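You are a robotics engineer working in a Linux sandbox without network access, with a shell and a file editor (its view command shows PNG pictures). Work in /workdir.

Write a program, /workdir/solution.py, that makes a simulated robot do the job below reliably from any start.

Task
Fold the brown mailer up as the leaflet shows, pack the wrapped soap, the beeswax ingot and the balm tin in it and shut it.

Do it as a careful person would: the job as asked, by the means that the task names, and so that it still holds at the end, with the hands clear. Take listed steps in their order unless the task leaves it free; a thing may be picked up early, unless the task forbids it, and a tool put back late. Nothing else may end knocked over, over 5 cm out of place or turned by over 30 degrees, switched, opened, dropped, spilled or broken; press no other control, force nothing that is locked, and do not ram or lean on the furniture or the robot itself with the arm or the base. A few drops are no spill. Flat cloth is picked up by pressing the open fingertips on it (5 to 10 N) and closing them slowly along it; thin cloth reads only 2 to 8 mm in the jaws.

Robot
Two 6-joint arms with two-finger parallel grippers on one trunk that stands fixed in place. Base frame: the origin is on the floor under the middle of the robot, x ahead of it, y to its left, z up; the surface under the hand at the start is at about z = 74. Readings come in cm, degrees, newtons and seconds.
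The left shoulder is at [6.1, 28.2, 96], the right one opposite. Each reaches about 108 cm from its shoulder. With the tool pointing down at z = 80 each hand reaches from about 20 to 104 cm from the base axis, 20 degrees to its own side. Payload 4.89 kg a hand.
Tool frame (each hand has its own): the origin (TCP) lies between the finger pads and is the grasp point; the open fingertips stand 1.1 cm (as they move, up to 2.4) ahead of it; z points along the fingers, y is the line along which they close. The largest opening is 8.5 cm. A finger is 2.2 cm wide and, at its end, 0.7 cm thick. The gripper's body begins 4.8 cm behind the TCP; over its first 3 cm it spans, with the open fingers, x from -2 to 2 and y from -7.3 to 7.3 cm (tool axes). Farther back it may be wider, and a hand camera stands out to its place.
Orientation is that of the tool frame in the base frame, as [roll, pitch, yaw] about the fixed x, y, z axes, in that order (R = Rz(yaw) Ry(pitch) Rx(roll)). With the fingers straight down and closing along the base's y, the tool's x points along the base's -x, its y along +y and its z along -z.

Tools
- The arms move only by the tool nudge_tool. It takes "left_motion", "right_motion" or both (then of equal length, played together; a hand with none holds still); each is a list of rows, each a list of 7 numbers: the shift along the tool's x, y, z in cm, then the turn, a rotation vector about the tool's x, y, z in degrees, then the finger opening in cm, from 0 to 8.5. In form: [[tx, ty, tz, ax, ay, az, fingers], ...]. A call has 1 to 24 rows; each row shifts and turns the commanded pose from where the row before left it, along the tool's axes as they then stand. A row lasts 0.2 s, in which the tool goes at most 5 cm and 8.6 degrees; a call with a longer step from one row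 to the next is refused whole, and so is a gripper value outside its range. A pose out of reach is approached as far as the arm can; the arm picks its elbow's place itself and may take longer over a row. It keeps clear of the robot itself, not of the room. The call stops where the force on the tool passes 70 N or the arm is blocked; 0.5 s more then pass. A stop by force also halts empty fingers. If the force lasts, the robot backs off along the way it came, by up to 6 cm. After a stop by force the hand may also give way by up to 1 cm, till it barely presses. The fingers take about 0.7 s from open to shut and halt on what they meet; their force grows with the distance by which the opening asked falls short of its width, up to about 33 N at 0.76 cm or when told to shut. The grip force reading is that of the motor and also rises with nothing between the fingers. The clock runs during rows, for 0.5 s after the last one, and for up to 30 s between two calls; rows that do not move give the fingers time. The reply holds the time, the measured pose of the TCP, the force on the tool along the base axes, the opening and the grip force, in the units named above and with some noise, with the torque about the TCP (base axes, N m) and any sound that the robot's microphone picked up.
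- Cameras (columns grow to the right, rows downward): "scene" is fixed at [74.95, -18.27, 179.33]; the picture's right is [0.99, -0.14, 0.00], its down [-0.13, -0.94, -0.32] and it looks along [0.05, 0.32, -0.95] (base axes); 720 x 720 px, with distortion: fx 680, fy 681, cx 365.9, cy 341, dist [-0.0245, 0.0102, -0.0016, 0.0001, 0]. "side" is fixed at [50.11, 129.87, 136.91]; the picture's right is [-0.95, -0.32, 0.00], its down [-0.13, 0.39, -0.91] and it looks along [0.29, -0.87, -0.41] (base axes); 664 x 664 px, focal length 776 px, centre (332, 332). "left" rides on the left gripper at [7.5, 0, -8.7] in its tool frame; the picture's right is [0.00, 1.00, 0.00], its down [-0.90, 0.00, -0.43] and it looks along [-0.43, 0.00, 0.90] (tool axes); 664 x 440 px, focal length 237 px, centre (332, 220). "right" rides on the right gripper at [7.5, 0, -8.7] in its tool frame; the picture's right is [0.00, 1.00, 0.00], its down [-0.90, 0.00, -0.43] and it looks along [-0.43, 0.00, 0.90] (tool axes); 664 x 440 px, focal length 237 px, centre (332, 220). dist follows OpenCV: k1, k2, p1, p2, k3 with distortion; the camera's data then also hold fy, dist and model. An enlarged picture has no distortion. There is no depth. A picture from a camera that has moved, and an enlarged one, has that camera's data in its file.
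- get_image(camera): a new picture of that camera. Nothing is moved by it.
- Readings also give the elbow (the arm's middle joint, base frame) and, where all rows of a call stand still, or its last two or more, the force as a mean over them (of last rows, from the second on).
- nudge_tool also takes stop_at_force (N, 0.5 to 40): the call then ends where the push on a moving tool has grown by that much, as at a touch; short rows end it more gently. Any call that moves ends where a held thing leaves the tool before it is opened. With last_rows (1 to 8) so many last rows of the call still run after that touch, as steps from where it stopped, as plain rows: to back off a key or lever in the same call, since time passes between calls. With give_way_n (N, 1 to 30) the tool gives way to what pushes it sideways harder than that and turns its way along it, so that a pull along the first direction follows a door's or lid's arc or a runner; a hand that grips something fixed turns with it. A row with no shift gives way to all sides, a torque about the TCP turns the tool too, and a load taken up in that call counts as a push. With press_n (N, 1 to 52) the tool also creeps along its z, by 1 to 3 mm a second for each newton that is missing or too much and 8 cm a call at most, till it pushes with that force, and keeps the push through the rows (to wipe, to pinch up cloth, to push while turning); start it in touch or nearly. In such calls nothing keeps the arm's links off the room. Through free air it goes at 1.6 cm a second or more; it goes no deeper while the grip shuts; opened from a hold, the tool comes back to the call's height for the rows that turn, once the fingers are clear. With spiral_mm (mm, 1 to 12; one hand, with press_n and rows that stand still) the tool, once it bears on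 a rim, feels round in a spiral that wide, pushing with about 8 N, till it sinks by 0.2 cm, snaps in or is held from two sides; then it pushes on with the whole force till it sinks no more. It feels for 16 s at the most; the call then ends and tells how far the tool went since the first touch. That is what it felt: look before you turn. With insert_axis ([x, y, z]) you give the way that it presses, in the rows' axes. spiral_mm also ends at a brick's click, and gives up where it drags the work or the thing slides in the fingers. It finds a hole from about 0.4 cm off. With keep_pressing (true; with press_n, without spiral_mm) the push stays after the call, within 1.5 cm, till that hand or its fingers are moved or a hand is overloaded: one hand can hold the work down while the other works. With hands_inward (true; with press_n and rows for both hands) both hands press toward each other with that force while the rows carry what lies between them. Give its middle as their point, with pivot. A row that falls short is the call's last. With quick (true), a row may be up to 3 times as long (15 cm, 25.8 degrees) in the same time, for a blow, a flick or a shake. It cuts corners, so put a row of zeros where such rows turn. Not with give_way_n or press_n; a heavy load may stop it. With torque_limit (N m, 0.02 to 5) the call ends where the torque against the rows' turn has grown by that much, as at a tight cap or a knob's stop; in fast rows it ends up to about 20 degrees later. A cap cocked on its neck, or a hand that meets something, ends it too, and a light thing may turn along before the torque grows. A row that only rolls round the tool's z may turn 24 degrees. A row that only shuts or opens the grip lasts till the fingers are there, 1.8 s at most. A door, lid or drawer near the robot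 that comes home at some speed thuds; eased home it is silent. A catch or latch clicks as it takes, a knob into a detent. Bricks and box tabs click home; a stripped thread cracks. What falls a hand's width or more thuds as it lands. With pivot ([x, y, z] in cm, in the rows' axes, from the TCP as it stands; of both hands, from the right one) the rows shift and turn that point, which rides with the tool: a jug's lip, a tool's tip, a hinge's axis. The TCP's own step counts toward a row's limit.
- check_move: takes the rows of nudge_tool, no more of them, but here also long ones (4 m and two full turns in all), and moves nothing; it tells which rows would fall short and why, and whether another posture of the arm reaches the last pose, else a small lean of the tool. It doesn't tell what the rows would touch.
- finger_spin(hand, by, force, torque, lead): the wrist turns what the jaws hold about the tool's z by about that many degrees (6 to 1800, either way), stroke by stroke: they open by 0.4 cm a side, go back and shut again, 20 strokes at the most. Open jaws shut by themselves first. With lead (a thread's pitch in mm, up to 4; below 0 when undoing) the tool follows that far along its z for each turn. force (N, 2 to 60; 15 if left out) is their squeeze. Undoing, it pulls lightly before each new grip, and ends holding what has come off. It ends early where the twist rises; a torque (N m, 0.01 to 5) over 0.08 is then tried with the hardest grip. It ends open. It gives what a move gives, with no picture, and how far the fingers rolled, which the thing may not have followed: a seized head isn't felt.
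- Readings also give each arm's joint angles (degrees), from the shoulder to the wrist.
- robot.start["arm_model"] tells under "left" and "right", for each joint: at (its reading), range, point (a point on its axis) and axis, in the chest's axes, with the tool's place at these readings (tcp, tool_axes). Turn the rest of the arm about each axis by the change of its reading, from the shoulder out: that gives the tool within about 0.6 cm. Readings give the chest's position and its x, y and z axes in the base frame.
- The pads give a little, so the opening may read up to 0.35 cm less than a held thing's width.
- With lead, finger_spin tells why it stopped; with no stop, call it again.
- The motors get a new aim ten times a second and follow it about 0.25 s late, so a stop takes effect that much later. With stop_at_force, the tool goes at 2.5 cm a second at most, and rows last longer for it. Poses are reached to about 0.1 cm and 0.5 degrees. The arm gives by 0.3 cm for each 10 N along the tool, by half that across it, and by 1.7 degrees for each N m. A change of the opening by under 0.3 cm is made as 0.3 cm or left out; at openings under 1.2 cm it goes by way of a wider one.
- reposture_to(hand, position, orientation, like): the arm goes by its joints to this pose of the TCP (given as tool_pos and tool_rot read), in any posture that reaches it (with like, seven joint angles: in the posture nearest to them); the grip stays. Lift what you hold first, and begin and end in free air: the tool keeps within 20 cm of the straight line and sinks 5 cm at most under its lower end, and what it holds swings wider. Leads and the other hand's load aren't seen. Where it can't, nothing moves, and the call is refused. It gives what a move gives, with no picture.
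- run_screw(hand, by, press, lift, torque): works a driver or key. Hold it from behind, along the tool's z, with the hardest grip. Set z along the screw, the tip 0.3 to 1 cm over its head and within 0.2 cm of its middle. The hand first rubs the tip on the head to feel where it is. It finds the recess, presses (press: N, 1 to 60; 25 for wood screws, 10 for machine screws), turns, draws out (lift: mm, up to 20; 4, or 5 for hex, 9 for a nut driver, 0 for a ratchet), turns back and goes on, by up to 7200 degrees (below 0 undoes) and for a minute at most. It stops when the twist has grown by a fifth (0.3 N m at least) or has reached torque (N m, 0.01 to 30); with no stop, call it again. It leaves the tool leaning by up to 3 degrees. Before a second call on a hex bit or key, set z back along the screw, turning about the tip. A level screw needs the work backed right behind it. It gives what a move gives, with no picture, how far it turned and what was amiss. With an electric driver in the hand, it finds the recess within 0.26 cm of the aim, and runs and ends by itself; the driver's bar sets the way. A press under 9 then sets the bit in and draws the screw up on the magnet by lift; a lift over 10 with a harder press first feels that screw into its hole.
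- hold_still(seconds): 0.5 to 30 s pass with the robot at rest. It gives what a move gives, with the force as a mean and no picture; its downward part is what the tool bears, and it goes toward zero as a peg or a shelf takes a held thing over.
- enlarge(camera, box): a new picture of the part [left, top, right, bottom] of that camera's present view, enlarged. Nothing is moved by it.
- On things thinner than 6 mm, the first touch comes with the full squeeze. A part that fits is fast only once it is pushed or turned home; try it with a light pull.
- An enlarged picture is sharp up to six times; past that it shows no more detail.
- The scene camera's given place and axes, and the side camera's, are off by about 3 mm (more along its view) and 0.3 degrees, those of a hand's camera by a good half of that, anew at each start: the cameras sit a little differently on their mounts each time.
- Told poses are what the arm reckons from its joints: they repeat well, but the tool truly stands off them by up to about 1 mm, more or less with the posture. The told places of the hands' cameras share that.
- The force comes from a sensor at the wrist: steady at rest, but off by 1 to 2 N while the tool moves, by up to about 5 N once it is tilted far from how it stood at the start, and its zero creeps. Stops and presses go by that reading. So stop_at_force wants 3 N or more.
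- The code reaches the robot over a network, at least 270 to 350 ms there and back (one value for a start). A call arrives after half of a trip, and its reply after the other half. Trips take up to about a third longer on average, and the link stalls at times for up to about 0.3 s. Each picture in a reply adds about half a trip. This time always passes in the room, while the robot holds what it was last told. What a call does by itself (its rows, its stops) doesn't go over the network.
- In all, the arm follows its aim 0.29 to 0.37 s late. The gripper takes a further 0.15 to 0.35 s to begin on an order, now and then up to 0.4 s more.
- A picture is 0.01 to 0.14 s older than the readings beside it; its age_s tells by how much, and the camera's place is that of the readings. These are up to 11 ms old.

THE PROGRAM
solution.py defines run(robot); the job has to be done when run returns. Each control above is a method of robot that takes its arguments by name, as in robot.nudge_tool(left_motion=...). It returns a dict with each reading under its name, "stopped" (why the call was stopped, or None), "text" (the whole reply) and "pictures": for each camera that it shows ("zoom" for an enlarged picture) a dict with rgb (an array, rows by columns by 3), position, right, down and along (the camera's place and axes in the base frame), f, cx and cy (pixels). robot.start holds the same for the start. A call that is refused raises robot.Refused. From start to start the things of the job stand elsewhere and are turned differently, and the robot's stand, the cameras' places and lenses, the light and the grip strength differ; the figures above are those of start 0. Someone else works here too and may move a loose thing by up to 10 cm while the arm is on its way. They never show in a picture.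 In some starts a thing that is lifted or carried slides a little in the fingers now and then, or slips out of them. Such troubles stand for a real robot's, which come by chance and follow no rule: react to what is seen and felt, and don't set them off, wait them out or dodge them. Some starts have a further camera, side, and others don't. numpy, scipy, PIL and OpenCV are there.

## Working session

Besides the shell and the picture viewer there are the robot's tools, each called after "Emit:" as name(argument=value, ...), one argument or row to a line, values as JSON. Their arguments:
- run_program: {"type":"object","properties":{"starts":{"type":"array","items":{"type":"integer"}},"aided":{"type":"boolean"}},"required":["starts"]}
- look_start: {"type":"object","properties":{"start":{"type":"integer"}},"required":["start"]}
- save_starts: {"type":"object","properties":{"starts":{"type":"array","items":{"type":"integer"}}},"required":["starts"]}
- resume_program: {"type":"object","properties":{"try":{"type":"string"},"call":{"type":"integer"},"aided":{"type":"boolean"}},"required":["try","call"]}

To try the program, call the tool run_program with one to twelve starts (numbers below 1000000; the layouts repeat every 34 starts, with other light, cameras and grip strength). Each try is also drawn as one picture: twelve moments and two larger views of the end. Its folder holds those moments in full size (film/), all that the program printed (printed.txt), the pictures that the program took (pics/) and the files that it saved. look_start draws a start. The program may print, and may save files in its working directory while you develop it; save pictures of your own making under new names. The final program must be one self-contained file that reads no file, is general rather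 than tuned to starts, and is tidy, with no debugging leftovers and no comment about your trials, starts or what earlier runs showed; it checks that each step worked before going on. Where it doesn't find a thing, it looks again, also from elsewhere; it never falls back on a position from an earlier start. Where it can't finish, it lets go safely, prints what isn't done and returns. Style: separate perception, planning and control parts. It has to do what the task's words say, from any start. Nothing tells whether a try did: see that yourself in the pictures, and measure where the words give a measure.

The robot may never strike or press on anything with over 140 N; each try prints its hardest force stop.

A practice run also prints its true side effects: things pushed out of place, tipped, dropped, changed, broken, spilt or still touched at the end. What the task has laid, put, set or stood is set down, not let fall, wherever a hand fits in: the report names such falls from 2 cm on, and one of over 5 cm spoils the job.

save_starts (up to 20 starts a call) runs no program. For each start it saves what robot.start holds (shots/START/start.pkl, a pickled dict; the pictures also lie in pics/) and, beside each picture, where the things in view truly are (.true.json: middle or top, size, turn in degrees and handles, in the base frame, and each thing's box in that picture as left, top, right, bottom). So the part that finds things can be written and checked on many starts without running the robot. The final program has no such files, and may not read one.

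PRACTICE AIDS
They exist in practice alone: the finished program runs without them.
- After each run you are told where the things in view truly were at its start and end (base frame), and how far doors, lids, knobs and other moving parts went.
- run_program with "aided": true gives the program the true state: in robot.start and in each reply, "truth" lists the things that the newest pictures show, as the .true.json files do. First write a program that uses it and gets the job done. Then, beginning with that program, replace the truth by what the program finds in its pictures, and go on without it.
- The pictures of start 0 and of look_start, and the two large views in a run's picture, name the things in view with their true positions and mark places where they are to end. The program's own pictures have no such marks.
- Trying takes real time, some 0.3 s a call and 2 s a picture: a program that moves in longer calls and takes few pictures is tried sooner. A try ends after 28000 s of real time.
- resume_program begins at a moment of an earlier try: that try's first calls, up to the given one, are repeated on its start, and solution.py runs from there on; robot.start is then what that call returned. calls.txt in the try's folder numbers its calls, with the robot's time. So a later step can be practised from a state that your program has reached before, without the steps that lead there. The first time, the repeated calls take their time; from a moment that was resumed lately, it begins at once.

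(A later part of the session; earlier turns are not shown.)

```bash
cd /workdir; sed -n 420,900p solution.py
```

```text
        """Drop the part of the picture that lies between the points."""
        pixels = np.column_stack(self.project(points)[:2]).round().astype(np.int32)
        cv2.fillConvexPoly(self.logs, cv2.convexHull(pixels), (np.nan,) * 3)


def rim(outline, spacing):
    """Points spread along an outline, with its outward normals there."""
    sides = np.roll(outline, -1, 0) - outline
    lengths = np.linalg.norm(sides, axis=1)
    ends = np.cumsum(lengths)
    along = np.arange(spacing / 2, ends[-1], spacing)
    i = np.searchsorted(ends, along)
    tangents = sides[i] / lengths[i, None]
    winding = np.sign((outline[:, 0] * sides[:, 1] - outline[:, 1] * sides[:, 0]).sum())
    return outline[i] + tangents * (along - ends[i] + lengths[i])[:, None], winding * tangents[:, ::-1] * [1, -1]


def first_hit(slabs, eye, points):
    """How far behind each point the line of sight first meets a slab (below 0: in front of it)."""
    share = np.full(len(points), np.inf)
    for slab in slabs:
        start, rays = (eye - slab.t) @ slab.R, (points - eye) @ slab.R
        with np.errstate(divide="ignore"):
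            cut = (slab.thickness / 2 - start[2]) / rays[:, 2]
        near = np.flatnonzero((cut > 0) & (cut < share))
        near = near[inside(slab.outline, start + rays[near] * cut[near, None])]
        share[near] = cut[near]
    return (share - 1) * np.linalg.norm(points - eye, axis=1)


def contour(model, eye, spacing=0.5, screens=()):
    """The edges that bound the model's slabs as seen from the eye; `free` ones have no slab behind them."""
    parts = []
    for index, slab in enumerate(model):
        flat, outward = map(at_height, rim(slab.outline, spacing))
        rays = flat + UP * slab.thickness / 2 - (eye - slab.t) @ slab.R
        normals = np.cross(np.cross(UP, outward), rays)
        normals *= np.copysign(1 / np.linalg.norm(normals, axis=1), (normals * outward).sum(1))[:, None]
        local = flat + np.outer(normals[:, 2] > 0, UP * slab.thickness)
        parts.append((np.full(len(flat), index), local, local @ slab.R.T + slab.t, normals @ slab.R.T))
    slab, local, points, normals = map(np.concatenate, zip(*parts))
    behind = first_hit(model, eye, points + 0.25 * normals)
    seen = (behind > 1.5) & (first_hit([*model, *screens], eye, points + 0.02 * normals) > -0.3)
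    return Contour(slab[seen], local[seen], points[seen], normals[seen], np.isinf(behind[seen]))


def edge_profiles(view, edges, tint, offsets):
    """For each contour point, how strongly the picture shows an edge between successive offsets along its normal.

    A free edge shows as a fall of the tint, one in front of another slab as a change of brightness.
    """
    points = edges.points[:, None] + offsets[:, None] * edges.normals[:, None]
    strength = np.empty((len(points), len(offsets) - 1))
    strength[edges.free] = -np.diff(view.sample(view.logs @ tint, points[edges.free])) - 0.015
    strength[~edges.free] = 0.6 * (np.abs(np.diff(view.sample(view.logs[..., 1], points[~edges.free]))) - 0.03)
    return np.maximum(strength, 0) / 0.25


def support(model, views, tint, screens=()):
    """For each contour point that the views show, from 0 to 1, how clearly an edge lies on it."""
    found = []
    for view in views:
        profiles = edge_profiles(view, contour(model, view.eye, screens=screens), tint, np.linspace(-0.25, 0.25, 5))
        found.append(np.minimum(profiles.sum(1) / 0.6, 1))
    found = np.concatenate(found)
    return found[~np.isnan(found)]


def fit(build, start, spread, views, tint, windows=(0.8, 0.4, 0.2, 0.12), screens=(), cameras=()):
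    """The parameters, near `start`, for which the contours of build(parameters) lie best on the views' edges.

    The last parameters are the mounts of the given cameras, six for each.
    """
    start, spread = np.asarray(start, float), np.asarray(spread, float)
    params, own = start.copy(), len(start) - 6 * len(cameras)
    for window in windows:
        offsets = np.linspace(-2.5, 2.5, 21) * window
        between = (offsets[1:] + offsets[:-1]) / 2
        model = build(params[:own])
        nudged = [build(params[:own] + 1e-3 * step) for step in np.eye(own)]
        motions = [(np.array([s.R for s in slabs]), np.array([s.t for s in slabs])) for slabs in nudged]
        profiles, slopes = [], []
        for view in views:
            if cameras:
                view.remount(params[own:].reshape(-1, 6)[cameras.index(view.camera)])
            edges = contour(model, view.eye, screens=screens)
            profiles.append(np.nan_to_num(edge_profiles(view, edges, tint, offsets)))
            moved = [np.einsum("nij,nj->ni", R[edges.slab], edges.local) + t[edges.slab] for R, t in motions]
            swing = np.radians(np.cross(edges.points - view.eye, edges.normals))
            by_mount = -np.hstack([edges.normals @ view.axes, swing @ view.axes])
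            slopes.append(np.column_stack([((m - edges.points) * edges.normals).sum(1) / 1e-3 for m in moved]
                                          + [by_mount * (camera == view.camera) for camera in cameras]))
        profiles, slopes = np.vstack(profiles), np.vstack(slopes) * spread
        step, gone = np.zeros(len(params)), (params - start) / spread
        for _ in range(8):
            votes = profiles * np.exp(-0.5 * ((between - (slopes @ step)[:, None]) / window) ** 2)
            mass = votes.sum(1) + 1e-9
            weighted = slopes.T * np.minimum(mass, 1) / (0.1 ** 2 + window ** 2)
            step = np.linalg.solve(weighted @ slopes + np.eye(len(params)), weighted @ (votes @ between / mass) - gone)
        params = params + step * spread
    return params


def search(build, views, tint, centres, yaws, depth):
    """The place at which the model stands out best from its surroundings, and how well, up to 1.

    The tint is compared at `depth` inside and outside the model's outline.
    """
    images, middle = [view.logs @ tint for view in views], centres.mean(0)
    shifts = at_height(centres - middle)[:, None]
    scores = []
    for yaw in yaws:
        contrasts = []
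        for view, image in zip(views, images):
            edges = contour(build((*middle, yaw)), view.eye, 1.5 * depth)
            points, across = shifts + edges.points[edges.free], depth * edges.normals[edges.free]
            contrasts.append(view.sample(image, points - across) - view.sample(image, points + across))
        contrast = np.clip(np.hstack(contrasts) / 0.2, -1, 1)
        scores.append(np.nansum(contrast, 1) / np.maximum(np.isfinite(contrast).sum(1), contrast.shape[1] / len(views)))
    turn, centre = np.unravel_index(np.argmax(scores), np.shape(scores))
    return np.append(centres[centre], yaws[turn]), scores[turn][centre]


def share(supports):
    """The mean support, which counts for less where little is seen."""
    return supports.sum() / max(len(supports), 20)


def follow(views, frame, folds):
    """Fit the mailer's place and all its hinges, from a guess at them."""
    hinges = [name for name in PANELS if name != "floor"]
    guess = np.array([folds.get(name, 0) for name in hinges], float)

    def build(params):
        return mailer_model(frame.origin[2], dict(zip(hinges, params[3:])), params[:3])

    spread = [0.7, 0.7, 2, *np.where(guess % 90 == 0, 1, 4)]
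    params = fit(build, [*place_of(frame), *guess], spread, views, WARM)
    return Sighting(frame_of(params, frame.origin[2]), dict(zip(hinges, params[3:])), support(build(params), views, WARM))


def nearest_stage(stages, angles):
    return min(stages, key=lambda stage: sum((angle - stage.get(name, 0)) ** 2 for name, angle in angles.items()))


class Eyes:
    """Takes the pictures and keeps what they have shown.

    `desk` is a frame on the table's front edge, ahead of the robot; `board` and `box` are those things' frames.
    `folds` is the stage that the mailer has reached, and `angles` are its hinges as last measured.
    """

    def __init__(self, robot):
        self.robot, self.table = robot, ROUGH_TABLE_HEIGHT
        self.mounts = {camera: np.zeros(6) for camera in MOUNT_PLAY}
        self.overview = self.desk = self.board = self.box = None
        self.folds, self.angles = {}, {}

    def view(self, camera):
        reply = self.robot.get_image(camera=camera)
        return View(camera, reply["pictures"][camera], self.mounts[camera], reply.get(camera + "_finger_gap"))

    def close_up(self, point, size=58):
        """The scene camera's view of a square around the point."""
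        whole = self.overview
        height, width = whole.logs.shape[:2]
        half = min(whole.picture["f"] * size / ((point - whole.eye) @ whole.axes[:, 2]), height, width) / 2
        middle = np.clip(whole.project(point)[:2], half, (width - half, height - half))
        reply = self.robot.enlarge(camera="scene", box=[int(c) for c in (*(middle - half), *(middle + half))])
        return View("scene", reply["pictures"]["zoom"], self.mounts["scene"])

    def mailer_views(self):
        return [self.view("left"), self.view("right"), self.close_up(self.box.to_world((0, 6, 4)))]

    def find_layout(self, hand_cameras):
        """Find the table's edge, the flat blank and the board roughly. False if one of them is not seen."""
        self.overview = self.view("scene")
        views, z = [self.overview, *map(self.view, hand_cameras)], self.table
        desk, desk_score = search(partial(thing_model, z, TABLE_RIM), views, TINT[TABLE_RIM],
                                  at_height(sweep(40, 75, 0.5)), sweep(-100, -80, 1), 0.6)
        region = (desk[0], desk[0] + 48), (-40, 70)
        box, box_score = search(partial(mailer_model, z, {}), views, WARM, grid(*region, 1.5), np.arange(0, 360, 5), 1.3)
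        centres = grid(*region, 1.2)
        centres = centres[cdist(centres, frame_of(box, z).to_world(BLANK)[:, :2]).min(1) > 5]
        board, board_score = search(partial(thing_model, z, BOARD), views, WARM, centres, np.arange(0, 180, 6), 1.0)
        self.desk, self.box, self.board = (frame_of(place, z) for place in (desk, box, board))
        return desk_score > 0.15 and min(box_score, board_score) > 0.5

    def calibrate(self, views):
        """Fit the blank and the cameras' mounts to views from several sides, then the board and the table's edge.

        False if the views do not agree.
        """
        z, cameras = self.table, list(MOUNT_PLAY)
        blank = partial(mailer_model, z, {})
        params = fit(blank, [*place_of(self.box), *np.zeros(6 * len(cameras))], np.hstack([2, 2, 5, *MOUNT_PLAY.values()]),
                     views, WARM, (1, 1, 0.8, 0.4, 0.2, 0.12, 0.12), cameras=cameras)
        if min(share(support(blank(params), [view], WARM)) for view in views) < 0.5:
            return False
        self.box, self.mounts = frame_of(params, z), dict(zip(cameras, params[3:].reshape(-1, 6)))
        self.board = frame_of(fit(partial(thing_model, z, BOARD), place_of(self.board), (2, 2, 5), views, WARM), z)
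        over_table = [view for view in views if self.desk.to_local(view.eye)[1] > 1]
        self.desk = frame_of(fit(partial(thing_model, z, TABLE_RIM), place_of(self.desk), (1, 0.01, 2), over_table,
                                 TINT[TABLE_RIM], screens=blank(params)), z)
        return True

    def watch(self, outcomes):
        """Find the mailer anew, and which of the given changes its folds have undergone. False if it is not seen."""
        views = self.mailer_views()
        stages = [{**self.folds, **change} for change in outcomes or [{}]]
        place, _ = search(partial(mailer_model, self.table, stages[0]), views, WARM,
                          around(self.box.origin, 12, 1.2), self.box.yaw + sweep(-25, 25, 5), 1.1)
        found = frame_of(place, self.table)
        guesses = [self.box] if found.near(self.box, 1, 3) else [self.box, found]
        best = max((follow(views, guess, stage) for guess in guesses for stage in stages),
                   key=lambda sighting: (sighting.support - 0.4).sum())
        stage = nearest_stage(stages, best.angles)
        if not best.frame.near(self.box, 0.5, 1.5):
            best = follow(views, best.frame, stage)
        if share(best.support) < 0.36:
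            return False
        self.box, self.folds, self.angles = best.frame, stage, best.angles
        return True

    def shows(self, folds):
        return all(self.folds.get(name) == angle and self.angles[name] > angle - 10 for name, angle in folds.items())

    def ground(self, point):
        """The height of what a good at that point would lie on."""
        point = np.append(point[:2], 0)
        if off_board(self.board, point) < 0:
            return self.table + BOARD.top
        return self.table + CARD * over_floor(self.box, point)

    def obstacles(self, goods):
        """Points on the edges of the mailer, the board and the given goods."""
        model = mailer_model(self.table, self.angles, place_of(self.box))
        for thing, frame in {BOARD: self.board, **goods}.items():
            model += thing_model(frame.origin[2], thing, place_of(frame))
        return edge_points(model)

    def find_goods(self, view, point, reach, clarity):
        """The frames of the goods that the view shows within reach of the point.

        Their tints overlap, so the plainest one is taken first and blanked out before the others are sought.
        """
        centres, z, found = around(point, reach, 0.7), self.ground(point), {}
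        for _ in GOODS:
            best = {good: search(partial(thing_model, z, good), [view], TINT[good], centres, np.arange(0, good.period, 15), 0.7)
                    for good in GOODS if good not in found}
            good = max(best, key=lambda good: best[good][1])
            place, score = best[good]
            if score < 0.55:
                break
            found[good] = self.fit_good(good, view, place, clarity)
            view.blank_out(edge_points(thing_model(z, good, place)))
        return {good: frame for good, frame in found.items() if frame}

    def fit_good(self, good, view, guess, clarity):
        """The good's frame close to a guessed place, or None if its outline has less support than `clarity`."""
        z, tint = self.ground(guess), TINT[good]
        build = partial(thing_model, z, good)
        place = fit(build, guess, (1, 1, 10), [view], tint)
        return frame_of(place, z) if share(support(build(place), [view], tint)) > clarity else None


# ============================================================================
# Planning: where the mailer goes, and poses of the hands (in the box frame, unless said otherwise)
# ============================================================================

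FLOOR_INSET = 3.5  # of the floor's middle from the table's edge, while the tray is folded
ARM_BASE = {s: np.array([6.0, -s * 42.0, 96.0]) for s in SIDES}
REACH = 91.0  # from its arm's base, of a hand that points down at the table


def lookouts(z):
    """Places in the base frame from which to survey the table, and the hand cameras that help from there."""
    yield {s: [tip_at((50, 22 - s * 42, z + 14), DOWNWARD)] for s in SIDES}, ()
    for x, spread in ((72, 28), (64, 40), (78, 18)):
        yield {s: [tip_at((x, 12 - s * spread, z + 32), DOWNWARD, OPEN)] for s in SIDES}, HAND.values()


def bare_spot(desk, box, board):
    """A point on the table, handy for the right hand, that is clear of the blank and the board."""
    spots = desk.to_world(at_height(grid((-20, 22), (4, 24), 2)))
    return spots[np.argmax(np.minimum(cdist(spots, box.to_world(BLANK)).min(1), off_board(board, spots)))]


def calibrating(box, s, roll):
    """Hand high beside the blank, in the base frame; seeing it from two rolls tells how the camera is mounted."""
    x, y, z = box.to_world((0, 4, 22))
    return tip_at((min(x, 76) - 8, y - s * 18, z), rot(UP, s * roll) @ DOWNWARD, OPEN)


def folding_station(desk, board):
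    """The blank's front hangs over the table's edge, as far to the right as the board leaves room for it and a hand."""
    swept = along_outline([(26, -8, 0), (26, 8, 0), (22, 8, 0), (22, 17, 0), (16.5, 17, 0), (16.5, 26, 0)], 0.5, False)
    stations = [Frame(*desk.to_world((u, FLOOR_INSET, 0)), desk.yaw) for u in sweep(-22, -33.5, 0.5)]
    return next((frame for frame in stations if off_board(board, frame.to_world(swept)).min() > 0.2), stations[-1])


def packing_station(desk, folding):
    """The tray stands wholly on the table, where the right hand reaches into it."""
    return Frame(*desk.to_world((max(desk.to_local(folding.origin)[0], -24), 12.5, 0)), desk.yaw)


def edge_at(desk, box, u):
    """The v at which the table's edge passes under the mailer at u."""
    return -desk.to_local(box.to_world((u, 0, 0)))[1]


def standing_by(s, z=12):
    """Hand beside the mailer's front corner, its camera on the mailer."""
    return tip_at((s * 24, -9, z), from_side(s, -20, 40))


def caging(s, way, clear, z):
    """Closed hand in the corner between an ear and a side strip; `way` picks the diagonal."""
    return standing_at(s * (15.75 + PAD_THICKNESS + clear), s * way * (6.45 + PAD_HALF_WIDTH + clear), z, leaning())


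def carry_route(start, goal, board, way):
    """Frames through which the caged blank goes, swinging out to the left as far as the board makes it."""
    swept = np.vstack([BLANK, tip_of(caging(RIGHT, way, 1.5, 0))])
    for swing in (0, 2, 4, 6, 8):
        route = [Frame(*(start.origin + k * (goal.origin - start.origin) + V * swing * min(1, 5 * k, 3 * (1 - k))),
                       start.yaw + np.clip(1.25 * k - 0.25 * (swing > 0), 0, 1) * wrap(goal.yaw - start.yaw))
                 for k in np.linspace(0, 1, 16)[1:]]
        if min(off_board(board, frame.to_world(swept)).min() for frame in route[2:]) > 1.5:
            break
    return route + [goal]


def cage_room(box, board, way):
    """How much reach and clearance the hands have to spare when they cage the blank; below 0 they cannot."""
    tips = {s: box.to_world(tip_of(caging(s, way, 1.2, 0))) for s in SIDES}
    return min(off_board(board, tips[RIGHT]) - 1.8, *(REACH - np.linalg.norm((tips[s] - ARM_BASE[s])[:2]) for s in SIDES))


def cage_way(box, board, station):
    """A diagonal across which the blank can be caged, or 0."""
    ways = (1, -1) if wrap(box.yaw - station.yaw) < -25 else (-1, 1)
    return next((way for way in ways if cage_room(box, board, way) > 0), 0)


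def drawn_nearer(desk, box, board):
    """Where to drag a blank that cannot be caged as it lies."""
    def merit(goal):
        room = min(6, max(cage_room(goal, board, way) for way in (1, -1)))
        cramped = min(0, off_board(board, goal.to_world(BLANK)).min() - 2, desk.to_local(goal.origin)[1] - 8)
        return room + 3 * cramped - 0.05 * np.linalg.norm(goal.origin - box.origin)

    return max((Frame(*(box.origin + shift), box.yaw) for shift in at_height(grid((-12, 4), (-10, 10), 2))), key=merit)


def seesaw(z):
    """Hand over the front wall, which overhangs the table: pressing it down lifts the far end of the blank."""
    return standing_at(3, -10.8, z, leaning(-30, 20))


def under_flap(u, z):
    return standing_at(u, 27.7, z, leaning(180, 62, -V))


def raising_back(a):
    azimuth, tilt = np.interp(a, (90, 120), (180, 130)), np.interp(a, (40, 90, 120), (62, 50, 25))
    u, v = np.interp(a, (120, 134), (-7, -1)), np.interp(a, (120, 134), (27.7, 18))
    return against("flap" if v > 25.64 else "lid", {"back": a, "lid": np.interp(v, (16, 27), (2, 8))}, u, v,
                   leaning(azimuth, tilt, rot(UP, azimuth) @ V))


def raising_front(a, box_y):
    """The farther left the mailer lies, the less the hand leans to the front, where its arm would meet the trunk."""
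    azimuth = np.interp(box_y, (28, 33), (-42, -36))
    return against("front", {"front": a}, 7.0, np.interp(a, (0, 30), (-12.4, -11.6)), from_side(RIGHT, azimuth, 63))


def turning_ear(s, ear, a):
    way, azimuths = (-1, (-35, -22, -10, 12)) if ear == "front ear" else (1, (38, 8, -18, -28))
    return against((ear, s), {"front": 83, "back": 83, (ear, s): a}, s * 14.3, way * 9.6,
                   from_side(s, np.interp(a, (-15, 25, 70, 150), azimuths), 59))


def diagonal(s):
    return leaning(0, 0, rot(UP, s * 45) @ -U)


def lifting(s, a, edge):
    """Hand under the part of a side strip that overhangs the table's edge (at v = edge), raised by a."""
    v = edge - 0.4 - (finger_points(0) @ from_side(s, -20, 60)[1]).max() + np.interp(a, (13, 30), (0, 0.6))
    return against(("inner", s), {("outer", s): a}, s * np.interp(a, (5, 25), (23.0, 22.6)), v,
                   from_side(s, np.interp(a, (25, 80), (-20, -12)), np.interp(a, (25, 84), (60, 28))))


def rolling(s, b):
    """Open hand whose inner finger has turned the inner wall by b while the other comes down outside."""
    angles = {("outer", s): np.interp(b, (-70, -10, 20, 90, 135), (26, 86, 96, 96, 90)),
              ("top", s): np.clip(b, 0, 90), ("inner", s): max(b - 90, 0)}
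    finger = panel_point(("inner", s), angles, s * np.interp(b, (90, 150), (22.6, 23.0)), 1.5, -0.33)
    tilt = np.interp(b, (-60, 0, 60, 100, 140), (50, 25, 18, 12, 0))
    R = rot(U, 25) @ from_side(s, 0, tilt)
    if b > 90:
        outside = np.interp(b, (90, 110, 140), (13.5, 12.5, 10.5))
        gap = np.clip((outside - s * finger[0] - 0.33) / cos(tilt), 0, OPEN)
    else:
        gap = np.interp(b, (-25, 0), (0, OPEN))
    return tip_at(finger - s * R[:, 1] * (0.33 + gap / 2), R, gap)


def on_ears(s, z, gap):
    """Hand that lies across both ears of a side, its fingers' lower edges at height z over them."""
    R = leaning(90 - s * 94, 78, rot(UP, -s * 4) @ (s * V))
    return tip_at(np.array([s * 10.4, 0, z]) + R[:, 2] * 0.8 + R[:, 0] * PAD_HALF_WIDTH, R, gap)


def astride(s, z, gap, offset=0.0, tilt=0):
    """Hand astride a side wall, leaning toward the front, the lowest corner of its fingertips at height z."""
    upright = standing_at(s * (9.98 + offset), 1.5, z, rot(U, 25) @ from_side(s, 0, 0), gap)
    return Pose(upright.p, rot(V, s * tilt) @ upright.R, gap)


def holding_wall(s, z=4.0, gap=0.9):
    """Hand that pinches the front part of a side wall."""
    return standing_at(s * 9.98, -2.5, z, rot(U, 25) @ from_side(s, 0, 0), gap)


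PACKING_AXES = leaning(-90, 20)
Grip = namedtuple("Grip", "kind pose width")  # the open hand around a good, in the base frame, and what it closes on


def packing(u, v, z, gap=0.0):
    """Hand that closes along u and leans to the front, clear of the upright lid."""
    return standing_at(u, v, z, PACKING_AXES, gap)


def carrying(width, u, v, z):
    return squeezing(packing(u, v, z, width))


def grips(good, spot, box):
    """Ways to take a good, the handiest first: across its width with ever less play, then across its length.

    Leaning toward the shoulder lengthens the reach.
    """
    length = np.ptp(good.outline[:, 1])
    kinds = ([(0, 20, good.width, good.width + play) for play in (2.4, 1.2, 0.6)]
             + [(90, tilt, length, min(length + 2.4, OPEN)) for tilt in (20, -30)])
    headings = np.array([0, 45, -45]) if good is TIN else np.array([0, 180]) + spot.yaw - box.yaw
    axis = np.cross(UP, ARM_BASE[RIGHT] - spot.origin)
    return [Grip((across, tilt), grasping(spot, rot(axis, lean) @ rot(UP, box.yaw + turn) @ leaning(-90, tilt), 0, opening), width)
            for across, tilt, width, opening in kinds
            for lean, turn in product((0, 5, 10, 15), sorted(wrap(headings + across), key=lambda turn: abs(turn - 15)))
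            if abs(turn) < 140]


def ranked_grips(good, spot, box, obstacles, tried):
    """The grips that have room come first; a kind that has failed twice gives way to the others."""
    return sorted(grips(good, spot, box), key=lambda grip: tried.count(grip.kind) // 2 - min(room(grip.pose, obstacles), 0.05))


def overlooking(box, point):
    """Hand whose camera looks into the tray if the point lies there, and else at the table around the point."""
    u, v, _ = box.to_local(point)
    return packing(0, -1, 13, OPEN) if over_floor(box, point) else packing(max(u, 23), np.clip(v - 6, -10, 14), 22, OPEN)


def grasping(spot, R, z, gap):
    """Hand around a good, in the base frame, drawn back along its axis till its fingertips are z above the good's foot."""
    return shifted(standing_at(*spot.origin, R, gap), R[:, 2] * z / R[2, 2])


def room(pose, obstacles):
    """How far the obstacles' points stay from a hand that comes along its axis to the pose."""
    x, y, z = ((obstacles[obstacles[:, 2] > lowest(pose) + 0.5] - pose.p) @ pose.R).T
    jaws = 0, PAD_HALF_WIDTH, pose.gap / 2 + 0.8, tip_reach(pose.gap)
    return min(np.max([np.abs(x - middle) - dx, np.abs(y) - dy, z - end], 0).min() for middle, dx, dy, end in (jaws, *HAND_BLOCKS))


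def way_out(good, spot, box, obstacles):
    """The shortest shift after which a good lies free, with ample room for the handiest grip."""
    pose = grips(good, spot, box)[0].pose
```

```bash
cd /workdir; sed -n 900,1250p solution.py
```

```text
    pose = grips(good, spot, box)[0].pose
    raised_points = spot.to_local(obstacles[obstacles[:, 2] > spot.origin[2] + 0.5])[:, :2]

    def merit(by):
        free = (np.abs(raised_points - (by @ spot.R)[:2]) - good.outline.max(0)).max(1).min()
        return min(room(shifted(pose, by), obstacles), free, 1.5) - 0.03 * np.linalg.norm(by)

    shifts = at_height(grid((-14, 14), (-14, 14), 1))
    return max(shifts[box.to_local(spot.origin + shifts)[:, 1] > -6], key=merit)


def way_round(start, others):
    """Points (u, v) by which a load gets from the start to the tray's side without passing over the other goods."""
    end = (23, -2)

    def cost(via):
        path = along_outline([start, via, end], 0.5, False)
        nearness = sum(np.maximum(8 - np.linalg.norm(path - other, axis=1), 0).sum() for other in others)
        return 0.4 * np.linalg.norm(np.diff(path, axis=0), axis=1).sum() + nearness

    return min(grid((25, 47), (-6, 20), 2), key=cost), end


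def is_stowed(good, spot, box, aside):
    """Whether a good lies in the tray where the wings and the flap pass it and, if asked, leaves the middle free."""
    u, v, _ = box.to_local(spot.to_world(at_height(good.outline))).T
    return (np.abs(u).max() < 8.9 and -5.2 < v.min() and v.max() < 6.4
            and (not aside or max(u.min(), -u.max()) > 6.8 - good.width))


def folding_wing(s, a):
    """Hand whose front finger has turned a wing by a, while the other finger backs up the lid."""
    name, angles = ("wing", s), {**TRAY, ("wing", s): a}
    R = leaning(90 - s * 90, 62, -s * V)
    Rp, t = panel_motion(name, angles)
    finger = np.array([(x, y, z) for x in (-PAD_HALF_WIDTH, PAD_HALF_WIDTH)
                       for y in (0, s * PAD_THICKNESS) for z in (0, -1.0)]) @ R.T
    spot = Rp @ [s * 13.5, 19.8, 0] + t - Rp[:, 2] * (finger @ Rp[:, 2]).max()
    behind = panel_point("lid", angles, 0, 19.8, 0)[1] + np.interp(a, (90, 130), (1.0, 0.1))
    gap = max(behind - spot[1], 0)
    return tip_at(spot + V * gap / 2, R, gap)


def folding_flap(a, gap=0.0, back=0.0):
    away = np.array([-sin(20), cos(20), 0])
    return gripping("flap", {**TRAY, "flap": a}, -2 + back * away[0], 28.3 + back * away[1], away, -U, gap)


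def backstop():
    """Closed hand behind the back wall, so that the box does not slide while the flap is tucked."""
    return against("back", {"back": 91}, 7.0, 11.2, from_side(RIGHT, 15, 58), clear=-0.1)


OVER_LID = leaning(-100, 22, V)


def tucking(lid, flap, clear=0.0):
    """Hand astride the lid's front edge: its front finger turns the flap in, the other follows the lid."""
    return against("flap", {"back": 91, "lid": lid, "flap": flap}, 1.0, 29.3, OVER_LID, 4.8, clear, finger=-1)


def tuck_course(lid, flap):
    """Angles of lid and flap, from the given ones on, along which the flap's edge passes well inside the front wall."""
    bend = partial(np.interp, xp=(0, 15, 33, 48, 60, 68), fp=(55, 77, 102, 120, 125, 114))
    return [(lid, a) for a in sweep(flap, bend(lid), 4)] + [(a, bend(a)) for a in sweep(lid, 68, 2)]


def shutting(lid, clear=0.0):
    """Open hand whose rear finger bears on the lid."""
    return against("lid", {"back": 90, "lid": lid}, 1.0, 22.3, OVER_LID, OPEN, clear, finger=1)


# What each fold may leave behind, the wanted outcome first.

def wall_outcomes(wall):
    return [{wall: angle} for angle in ({"back": 78, "front": 81}[wall], 53, 28, 0)]


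def ear_outcomes(s):
    return [{"back": 73, "front": 75, ("front ear", s): front, ("back ear", s): back}
            for front, back in ((84, 82), (84, 0), (0, 82), (45, 45), (0, 0))]


def strip_outcomes(s):
    return [side_folds(s, 84, 42), side_folds(s, 75, 3, 16), side_folds(s, 80)]


def side_outcomes(s, first):
    locked = {**TRAY, **side_folds(-s, 75)} if first else TRAY
    return [locked, side_folds(s, 84, 52, 40, 65), side_folds(s, 84, 53, 30), *strip_outcomes(s)]


def half_rolled(s, first):
    return {"back": 80, "front": 80, **side_folds(s, 105, 93, 55, 12)} if first else side_folds(s, 90, 90, 57, 11)


def wing_outcomes(s):
    return [{("wing", s): angle} for angle in (88, 45, 0)]


FLAP_OUTCOMES = [{"flap": angle} for angle in (55, 28, 0)]
LID_OUTCOMES = [{"back": 91, "lid": lid, "flap": flap} for lid, flap in ((91, 89), (68, 105), (45, 62), (22, 60), (0, 55))]
TUCKED = 64  # the lid's angle past which the flap's edge is below the top of the front wall


# ============================================================================
# Control
# ============================================================================

class Failure(Exception):
    """A step could not be done."""


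class OutOfReach(Failure):
    """A move ended where the arm could go no farther."""


class Arms:
    """Moves both hands through absolute poses, keeping account of what was commanded."""

    MAX_ROWS = 24
    TOUCH, GRIP_EMPTY = "as much as was asked", "held thing left the tool"

    def __init__(self, robot):
        self.robot, self.reading, self.clicks = robot, robot.start, 0
        self.commanded = {s: self.measured(s)._replace(gap=float(np.clip(self.gap(s), 0, OPEN))) for s in SIDES}

    def gap(self, side):
        return self.reading[HAND[side] + "_finger_gap"]

    def measured(self, side):
        R = Rotation.from_euler("xyz", self.reading[HAND[side] + "_tool_rot"], degrees=True).as_matrix()
        return Pose(np.array(self.reading[HAND[side] + "_tool_pos"], float), R, self.gap(side))

    def wait(self, seconds):
        self.reading = self.robot.hold_still(seconds=seconds)

    def reaches(self, side, poses):
        rows = self._rows([self.commanded[side], *poses])
        return "fall short" not in self.robot.check_move(**{HAND[side] + "_motion": rows})["text"]

    def move(self, paths, speed=4.5, turn=8.0, **options):
        """Play the paths ({side: poses}) together, at up to `speed` cm and `turn` degrees a row.

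        True if a touch that was asked for ended them.
        """
        steps, restarts = self._steps(paths, speed, turn), 0
        while steps:
            stopped = self._play(steps[:self.MAX_ROWS], options)
            if not stopped:
                steps = steps[self.MAX_ROWS:]
            elif self.TOUCH in stopped:
                return True
            elif self.GRIP_EMPTY in stopped and restarts < 6:
                # Fingers that were pressed apart on the card spring together as they lift: go on from here.
                row = int(re.search(r"row (\d+)", stopped).group(1))
                rest = steps[min(row, len(steps)) - 1:]
                steps, restarts = self._steps({s: [step[s] for step in rest] for s in paths}, speed, turn), restarts + 1
            else:
                raise Failure("the arm was stopped: " + stopped)
        return False

    def _steps(self, paths, speed, turn):
        steps, now = [], {s: self.commanded[s] for s in paths}
        for i in range(max(map(len, paths.values()))):
            goal = {s: path[min(i, len(path) - 1)] for s, path in paths.items()}
            need = max(max(np.linalg.norm(goal[s].p - now[s].p) / speed,
                           angle_between(now[s], goal[s]) / turn) for s in paths)
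            count = max(1, int(np.ceil(need - 1e-6)))
            steps += [{s: blend(now[s], goal[s], k / count) for s in paths} for k in range(1, count + 1)]
            now = goal
        return steps

    def _play(self, steps, options):
        tracks = {s: [self.commanded[s]] + [step[s] for step in steps] for s in steps[0]}
        rows = {HAND[s] + "_motion": self._rows(track) for s, track in tracks.items()}
        self.reading = self.robot.nudge_tool(**rows, **options)
        stopped, short = self.reading["stopped"], "out of reach" in self.reading["text"]
        self.clicks += self.reading["text"].count("click")
        if not stopped and not short:
            self.commanded.update({s: track[-1] for s, track in tracks.items()})
        elif not short and self.TOUCH in stopped:
            self.commanded.update({s: self._nearest(track, self.measured(s).p) for s, track in tracks.items()})
        else:
            self.commanded = {s: self.measured(s)._replace(gap=self.commanded[s].gap) for s in SIDES}
        if short:
            raise OutOfReach("a pose was out of reach")
        return stopped

    @staticmethod
    def _rows(track):
        return [np.hstack([a.R.T @ (b.p - a.p), turn_between(a.R, b.R), np.clip(b.gap, 0, OPEN)]).tolist()
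                for a, b in zip(track, track[1:])]

    @staticmethod
    def _nearest(track, point):
        options = []
        for a, b in zip(track, track[1:]):
            step = b.p - a.p
            options.append(blend(a, b, np.clip((point - a.p) @ step / (step @ step + 1e-12), 0, 1)))
        return min(options, key=lambda pose: np.linalg.norm(pose.p - point))


class Job:
    """The steps of the job, each with its check."""

    STIFFNESS = 22.0  # newtons for each cm that a hand is told to go into what it presses on
    SET_TIME = 7  # seconds for which a crease is held bent

    def __init__(self, robot):
        self.arms, self.eyes = Arms(robot), Eyes(robot)
        self.station = None  # where the mailer is being worked on
        self.load = None  # the width of the good in the right hand
        self.vacant = {s: s * 8.0 for s in SIDES}  # the u up to which the fingertips have room on either side of the tray

    def steps(self):
        fold = partial(partial, self.fold)
        return [
            ("find the things", self.survey),
            ("bring the blank to the table's edge", partial(self.settle, (-23, 23), 0.7)),
            ("raise the back wall", fold(self.raise_back, wall_outcomes("back"), overhang=(3,))),
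            ("raise the front wall", fold(self.raise_front, wall_outcomes("front"), overhang=(7,))),
            *((f"turn in the {HAND[s]} ears", fold(partial(self.turn_ears, s), ear_outcomes(s))) for s in SIDES),
            *((f"roll and lock the {HAND[s]} side wall",
               fold(partial(self.build_side, s, s == RIGHT), side_outcomes(s, s == RIGHT), overhang=(s * 23,)))
              for s in (RIGHT, LEFT)),
            ("bring the tray onto the table", self.move_in),
            *((f"pack the {good.name}", partial(self.pack, good, good is not GOODS[-1])) for good in GOODS),
            *((f"fold the {HAND[s]} wing", fold(partial(self.fold_wing, s), wing_outcomes(s))) for s in (RIGHT, LEFT)),
            ("fold the tuck flap", fold(self.fold_flap, FLAP_OUTCOMES)),
            ("shut the lid", fold(self.shut, LID_OUTCOMES)),
        ]

    # ---------------------------------------------------- moving and checking

    def go(self, paths, **options):
        """Move the hands through poses in the box frame."""
        return self.arms.move({s: [self.eyes.box.pose(pose) for pose in path] for s, path in paths.items()}, **options)

    def at(self, side):
        return self.eyes.box.local_pose(self.arms.commanded[side])

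    def over(self, side, pose, height):
        """A path to the pose that crosses at no less than the height."""
        return [raised(self.at(side), height), raised(pose, height), pose]

    def lift(self, side, height):
        self.go({side: [raised(self.at(side), height)]})

    def confirm(self, *outcomes):
        """Look at the mailer in the middle of a step; the step is broken off if the mailer has gone astray."""
        before = self.eyes.box
        if not self.eyes.watch(outcomes) or not self.eyes.box.near(before, 1.5, 6):
            raise Failure("the mailer is not where it was")

    def inspect(self, *outcomes):
        """Stand the hands by and look at the mailer, from higher up if it is not seen at first."""
        for height in (12, 26):
            self.arms.move({s: [self.station.pose(standing_by(s, height))] for s in SIDES})
            if self.eyes.watch(outcomes):
                return
        raise Failure("the mailer is not to be seen in any shape that it should have")

    def attempt(self, action):
        """Do an action; if that goes wrong, let go and return False."""
        try:
            action()
            return True
        except Failure as trouble:
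            print("Setback:", trouble)
            self.let_go()
            return False

    def fold(self, action, outcomes, overhang=()):
        """Repeat a fold till the pictures show the first of its outcomes."""
        stages = [{**self.eyes.folds, **change} for change in outcomes]
        for _ in range(3):
            self.settle(overhang)
            self.attempt(action)
            self.inspect(*stages)
            if self.eyes.shows({name: outcomes[0][name] for name in outcomes[-1]}):
                return
        raise Failure("the fold does not hold")

    def let_go(self):
        """Set down what is held, loosen the fingers and draw both hands back, up and out to the sides."""
        if self.holds_load():
            self.go({RIGHT: [raised(self.at(RIGHT), 9), carrying(self.load, 21, -2, 9)]}, speed=3)
            self.set_down()
        self.load = None
        for s in SIDES:
            pose, gap = self.arms.commanded[s], self.arms.gap(s)
            pose = pose._replace(gap=min(gap + 2, OPEN) if gap > 0.15 else 0)
            back = shifted(pose, -6 * pose.R[:, 2])
            path = [pose] * 3 + [back, raised(back, self.eyes.table + 12)]
            if self.station:
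                short = max(0, 24 - s * self.station.to_local(tip_of(back))[0])
                path.append(shifted(path[-1], self.station.R[:, 0] * s * short))
            with suppress(OutOfReach):
                self.arms.move({s: path}, speed=2.5)

    def press(self, side, spot, height, force):
        """Press the card onto the table with the hand at that pose."""
        self.go({side: self.over(side, shifted(spot, UP * 1.2), height)})
        self.go({side: [shifted(spot, -UP * force / self.STIFFNESS)]}, speed=0.5)

    def hold_floor(self, side, u, v, R, gap, force):
        spot = standing_at(u, v, CARD, R, gap)
        self.go({side: self.over(side, raised(spot, 12), 12)})
        self.confirm()
        self.press(side, spot, 0, force)
        self.confirm()

    def pinch_wall(self, s):
        self.go({s: self.over(s, holding_wall(s, 9, 3.2), 13)})
        self.confirm()
        self.go({s: [holding_wall(s, 9, 3.2), holding_wall(s, 4, 3.2)] + [squeezing(holding_wall(s))] * 3})
        if not 0.5 < self.arms.gap(s) < 1.5:
            raise Failure("the side wall is not in the fingers")

    def hold_wall(self, s):
        self.pinch_wall(s)
        self.go({s: [squeezing(holding_wall(s, 3.1))]}, speed=0.3)

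    def free_wall(self, s):
        self.go({s: [squeezing(holding_wall(s))] + [holding_wall(s, 4, 3.2)] * 3
                 + [holding_wall(s, 9, 3.2), shifted(holding_wall(s, 13, 3.2), (s * 6, -2, 0))]})

    # ---------------------------------------------------- finding and placing

    def survey(self):
        eyes = self.eyes
        for poses, hand_cameras in lookouts(eyes.table):
            self.arms.move(poses)
            if eyes.find_layout(hand_cameras):
                self.feel_table()
                views = []
                for roll in (55, -55):
                    self.arms.move({s: [calibrating(eyes.box, s, roll)] for s in SIDES})
                    views += eyes.mailer_views()
                if eyes.calibrate(views):
                    self.station = folding_station(eyes.desk, eyes.board)
                    return
        raise Failure("the blank and the order board were not found")

    def feel_table(self):
        probe = tip_at(bare_spot(self.eyes.desk, self.eyes.box, self.eyes.board), DOWNWARD)
        self.arms.move({RIGHT: [shifted(probe, UP * z) for z in (12, 3.5)]})
        if not self.arms.move({RIGHT: [shifted(probe, -UP * 3.5)]}, speed=0.3, stop_at_force=5):
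            raise Failure("the table was not felt")
        self.eyes.table = tip_of(self.arms.measured(RIGHT))[2]
```

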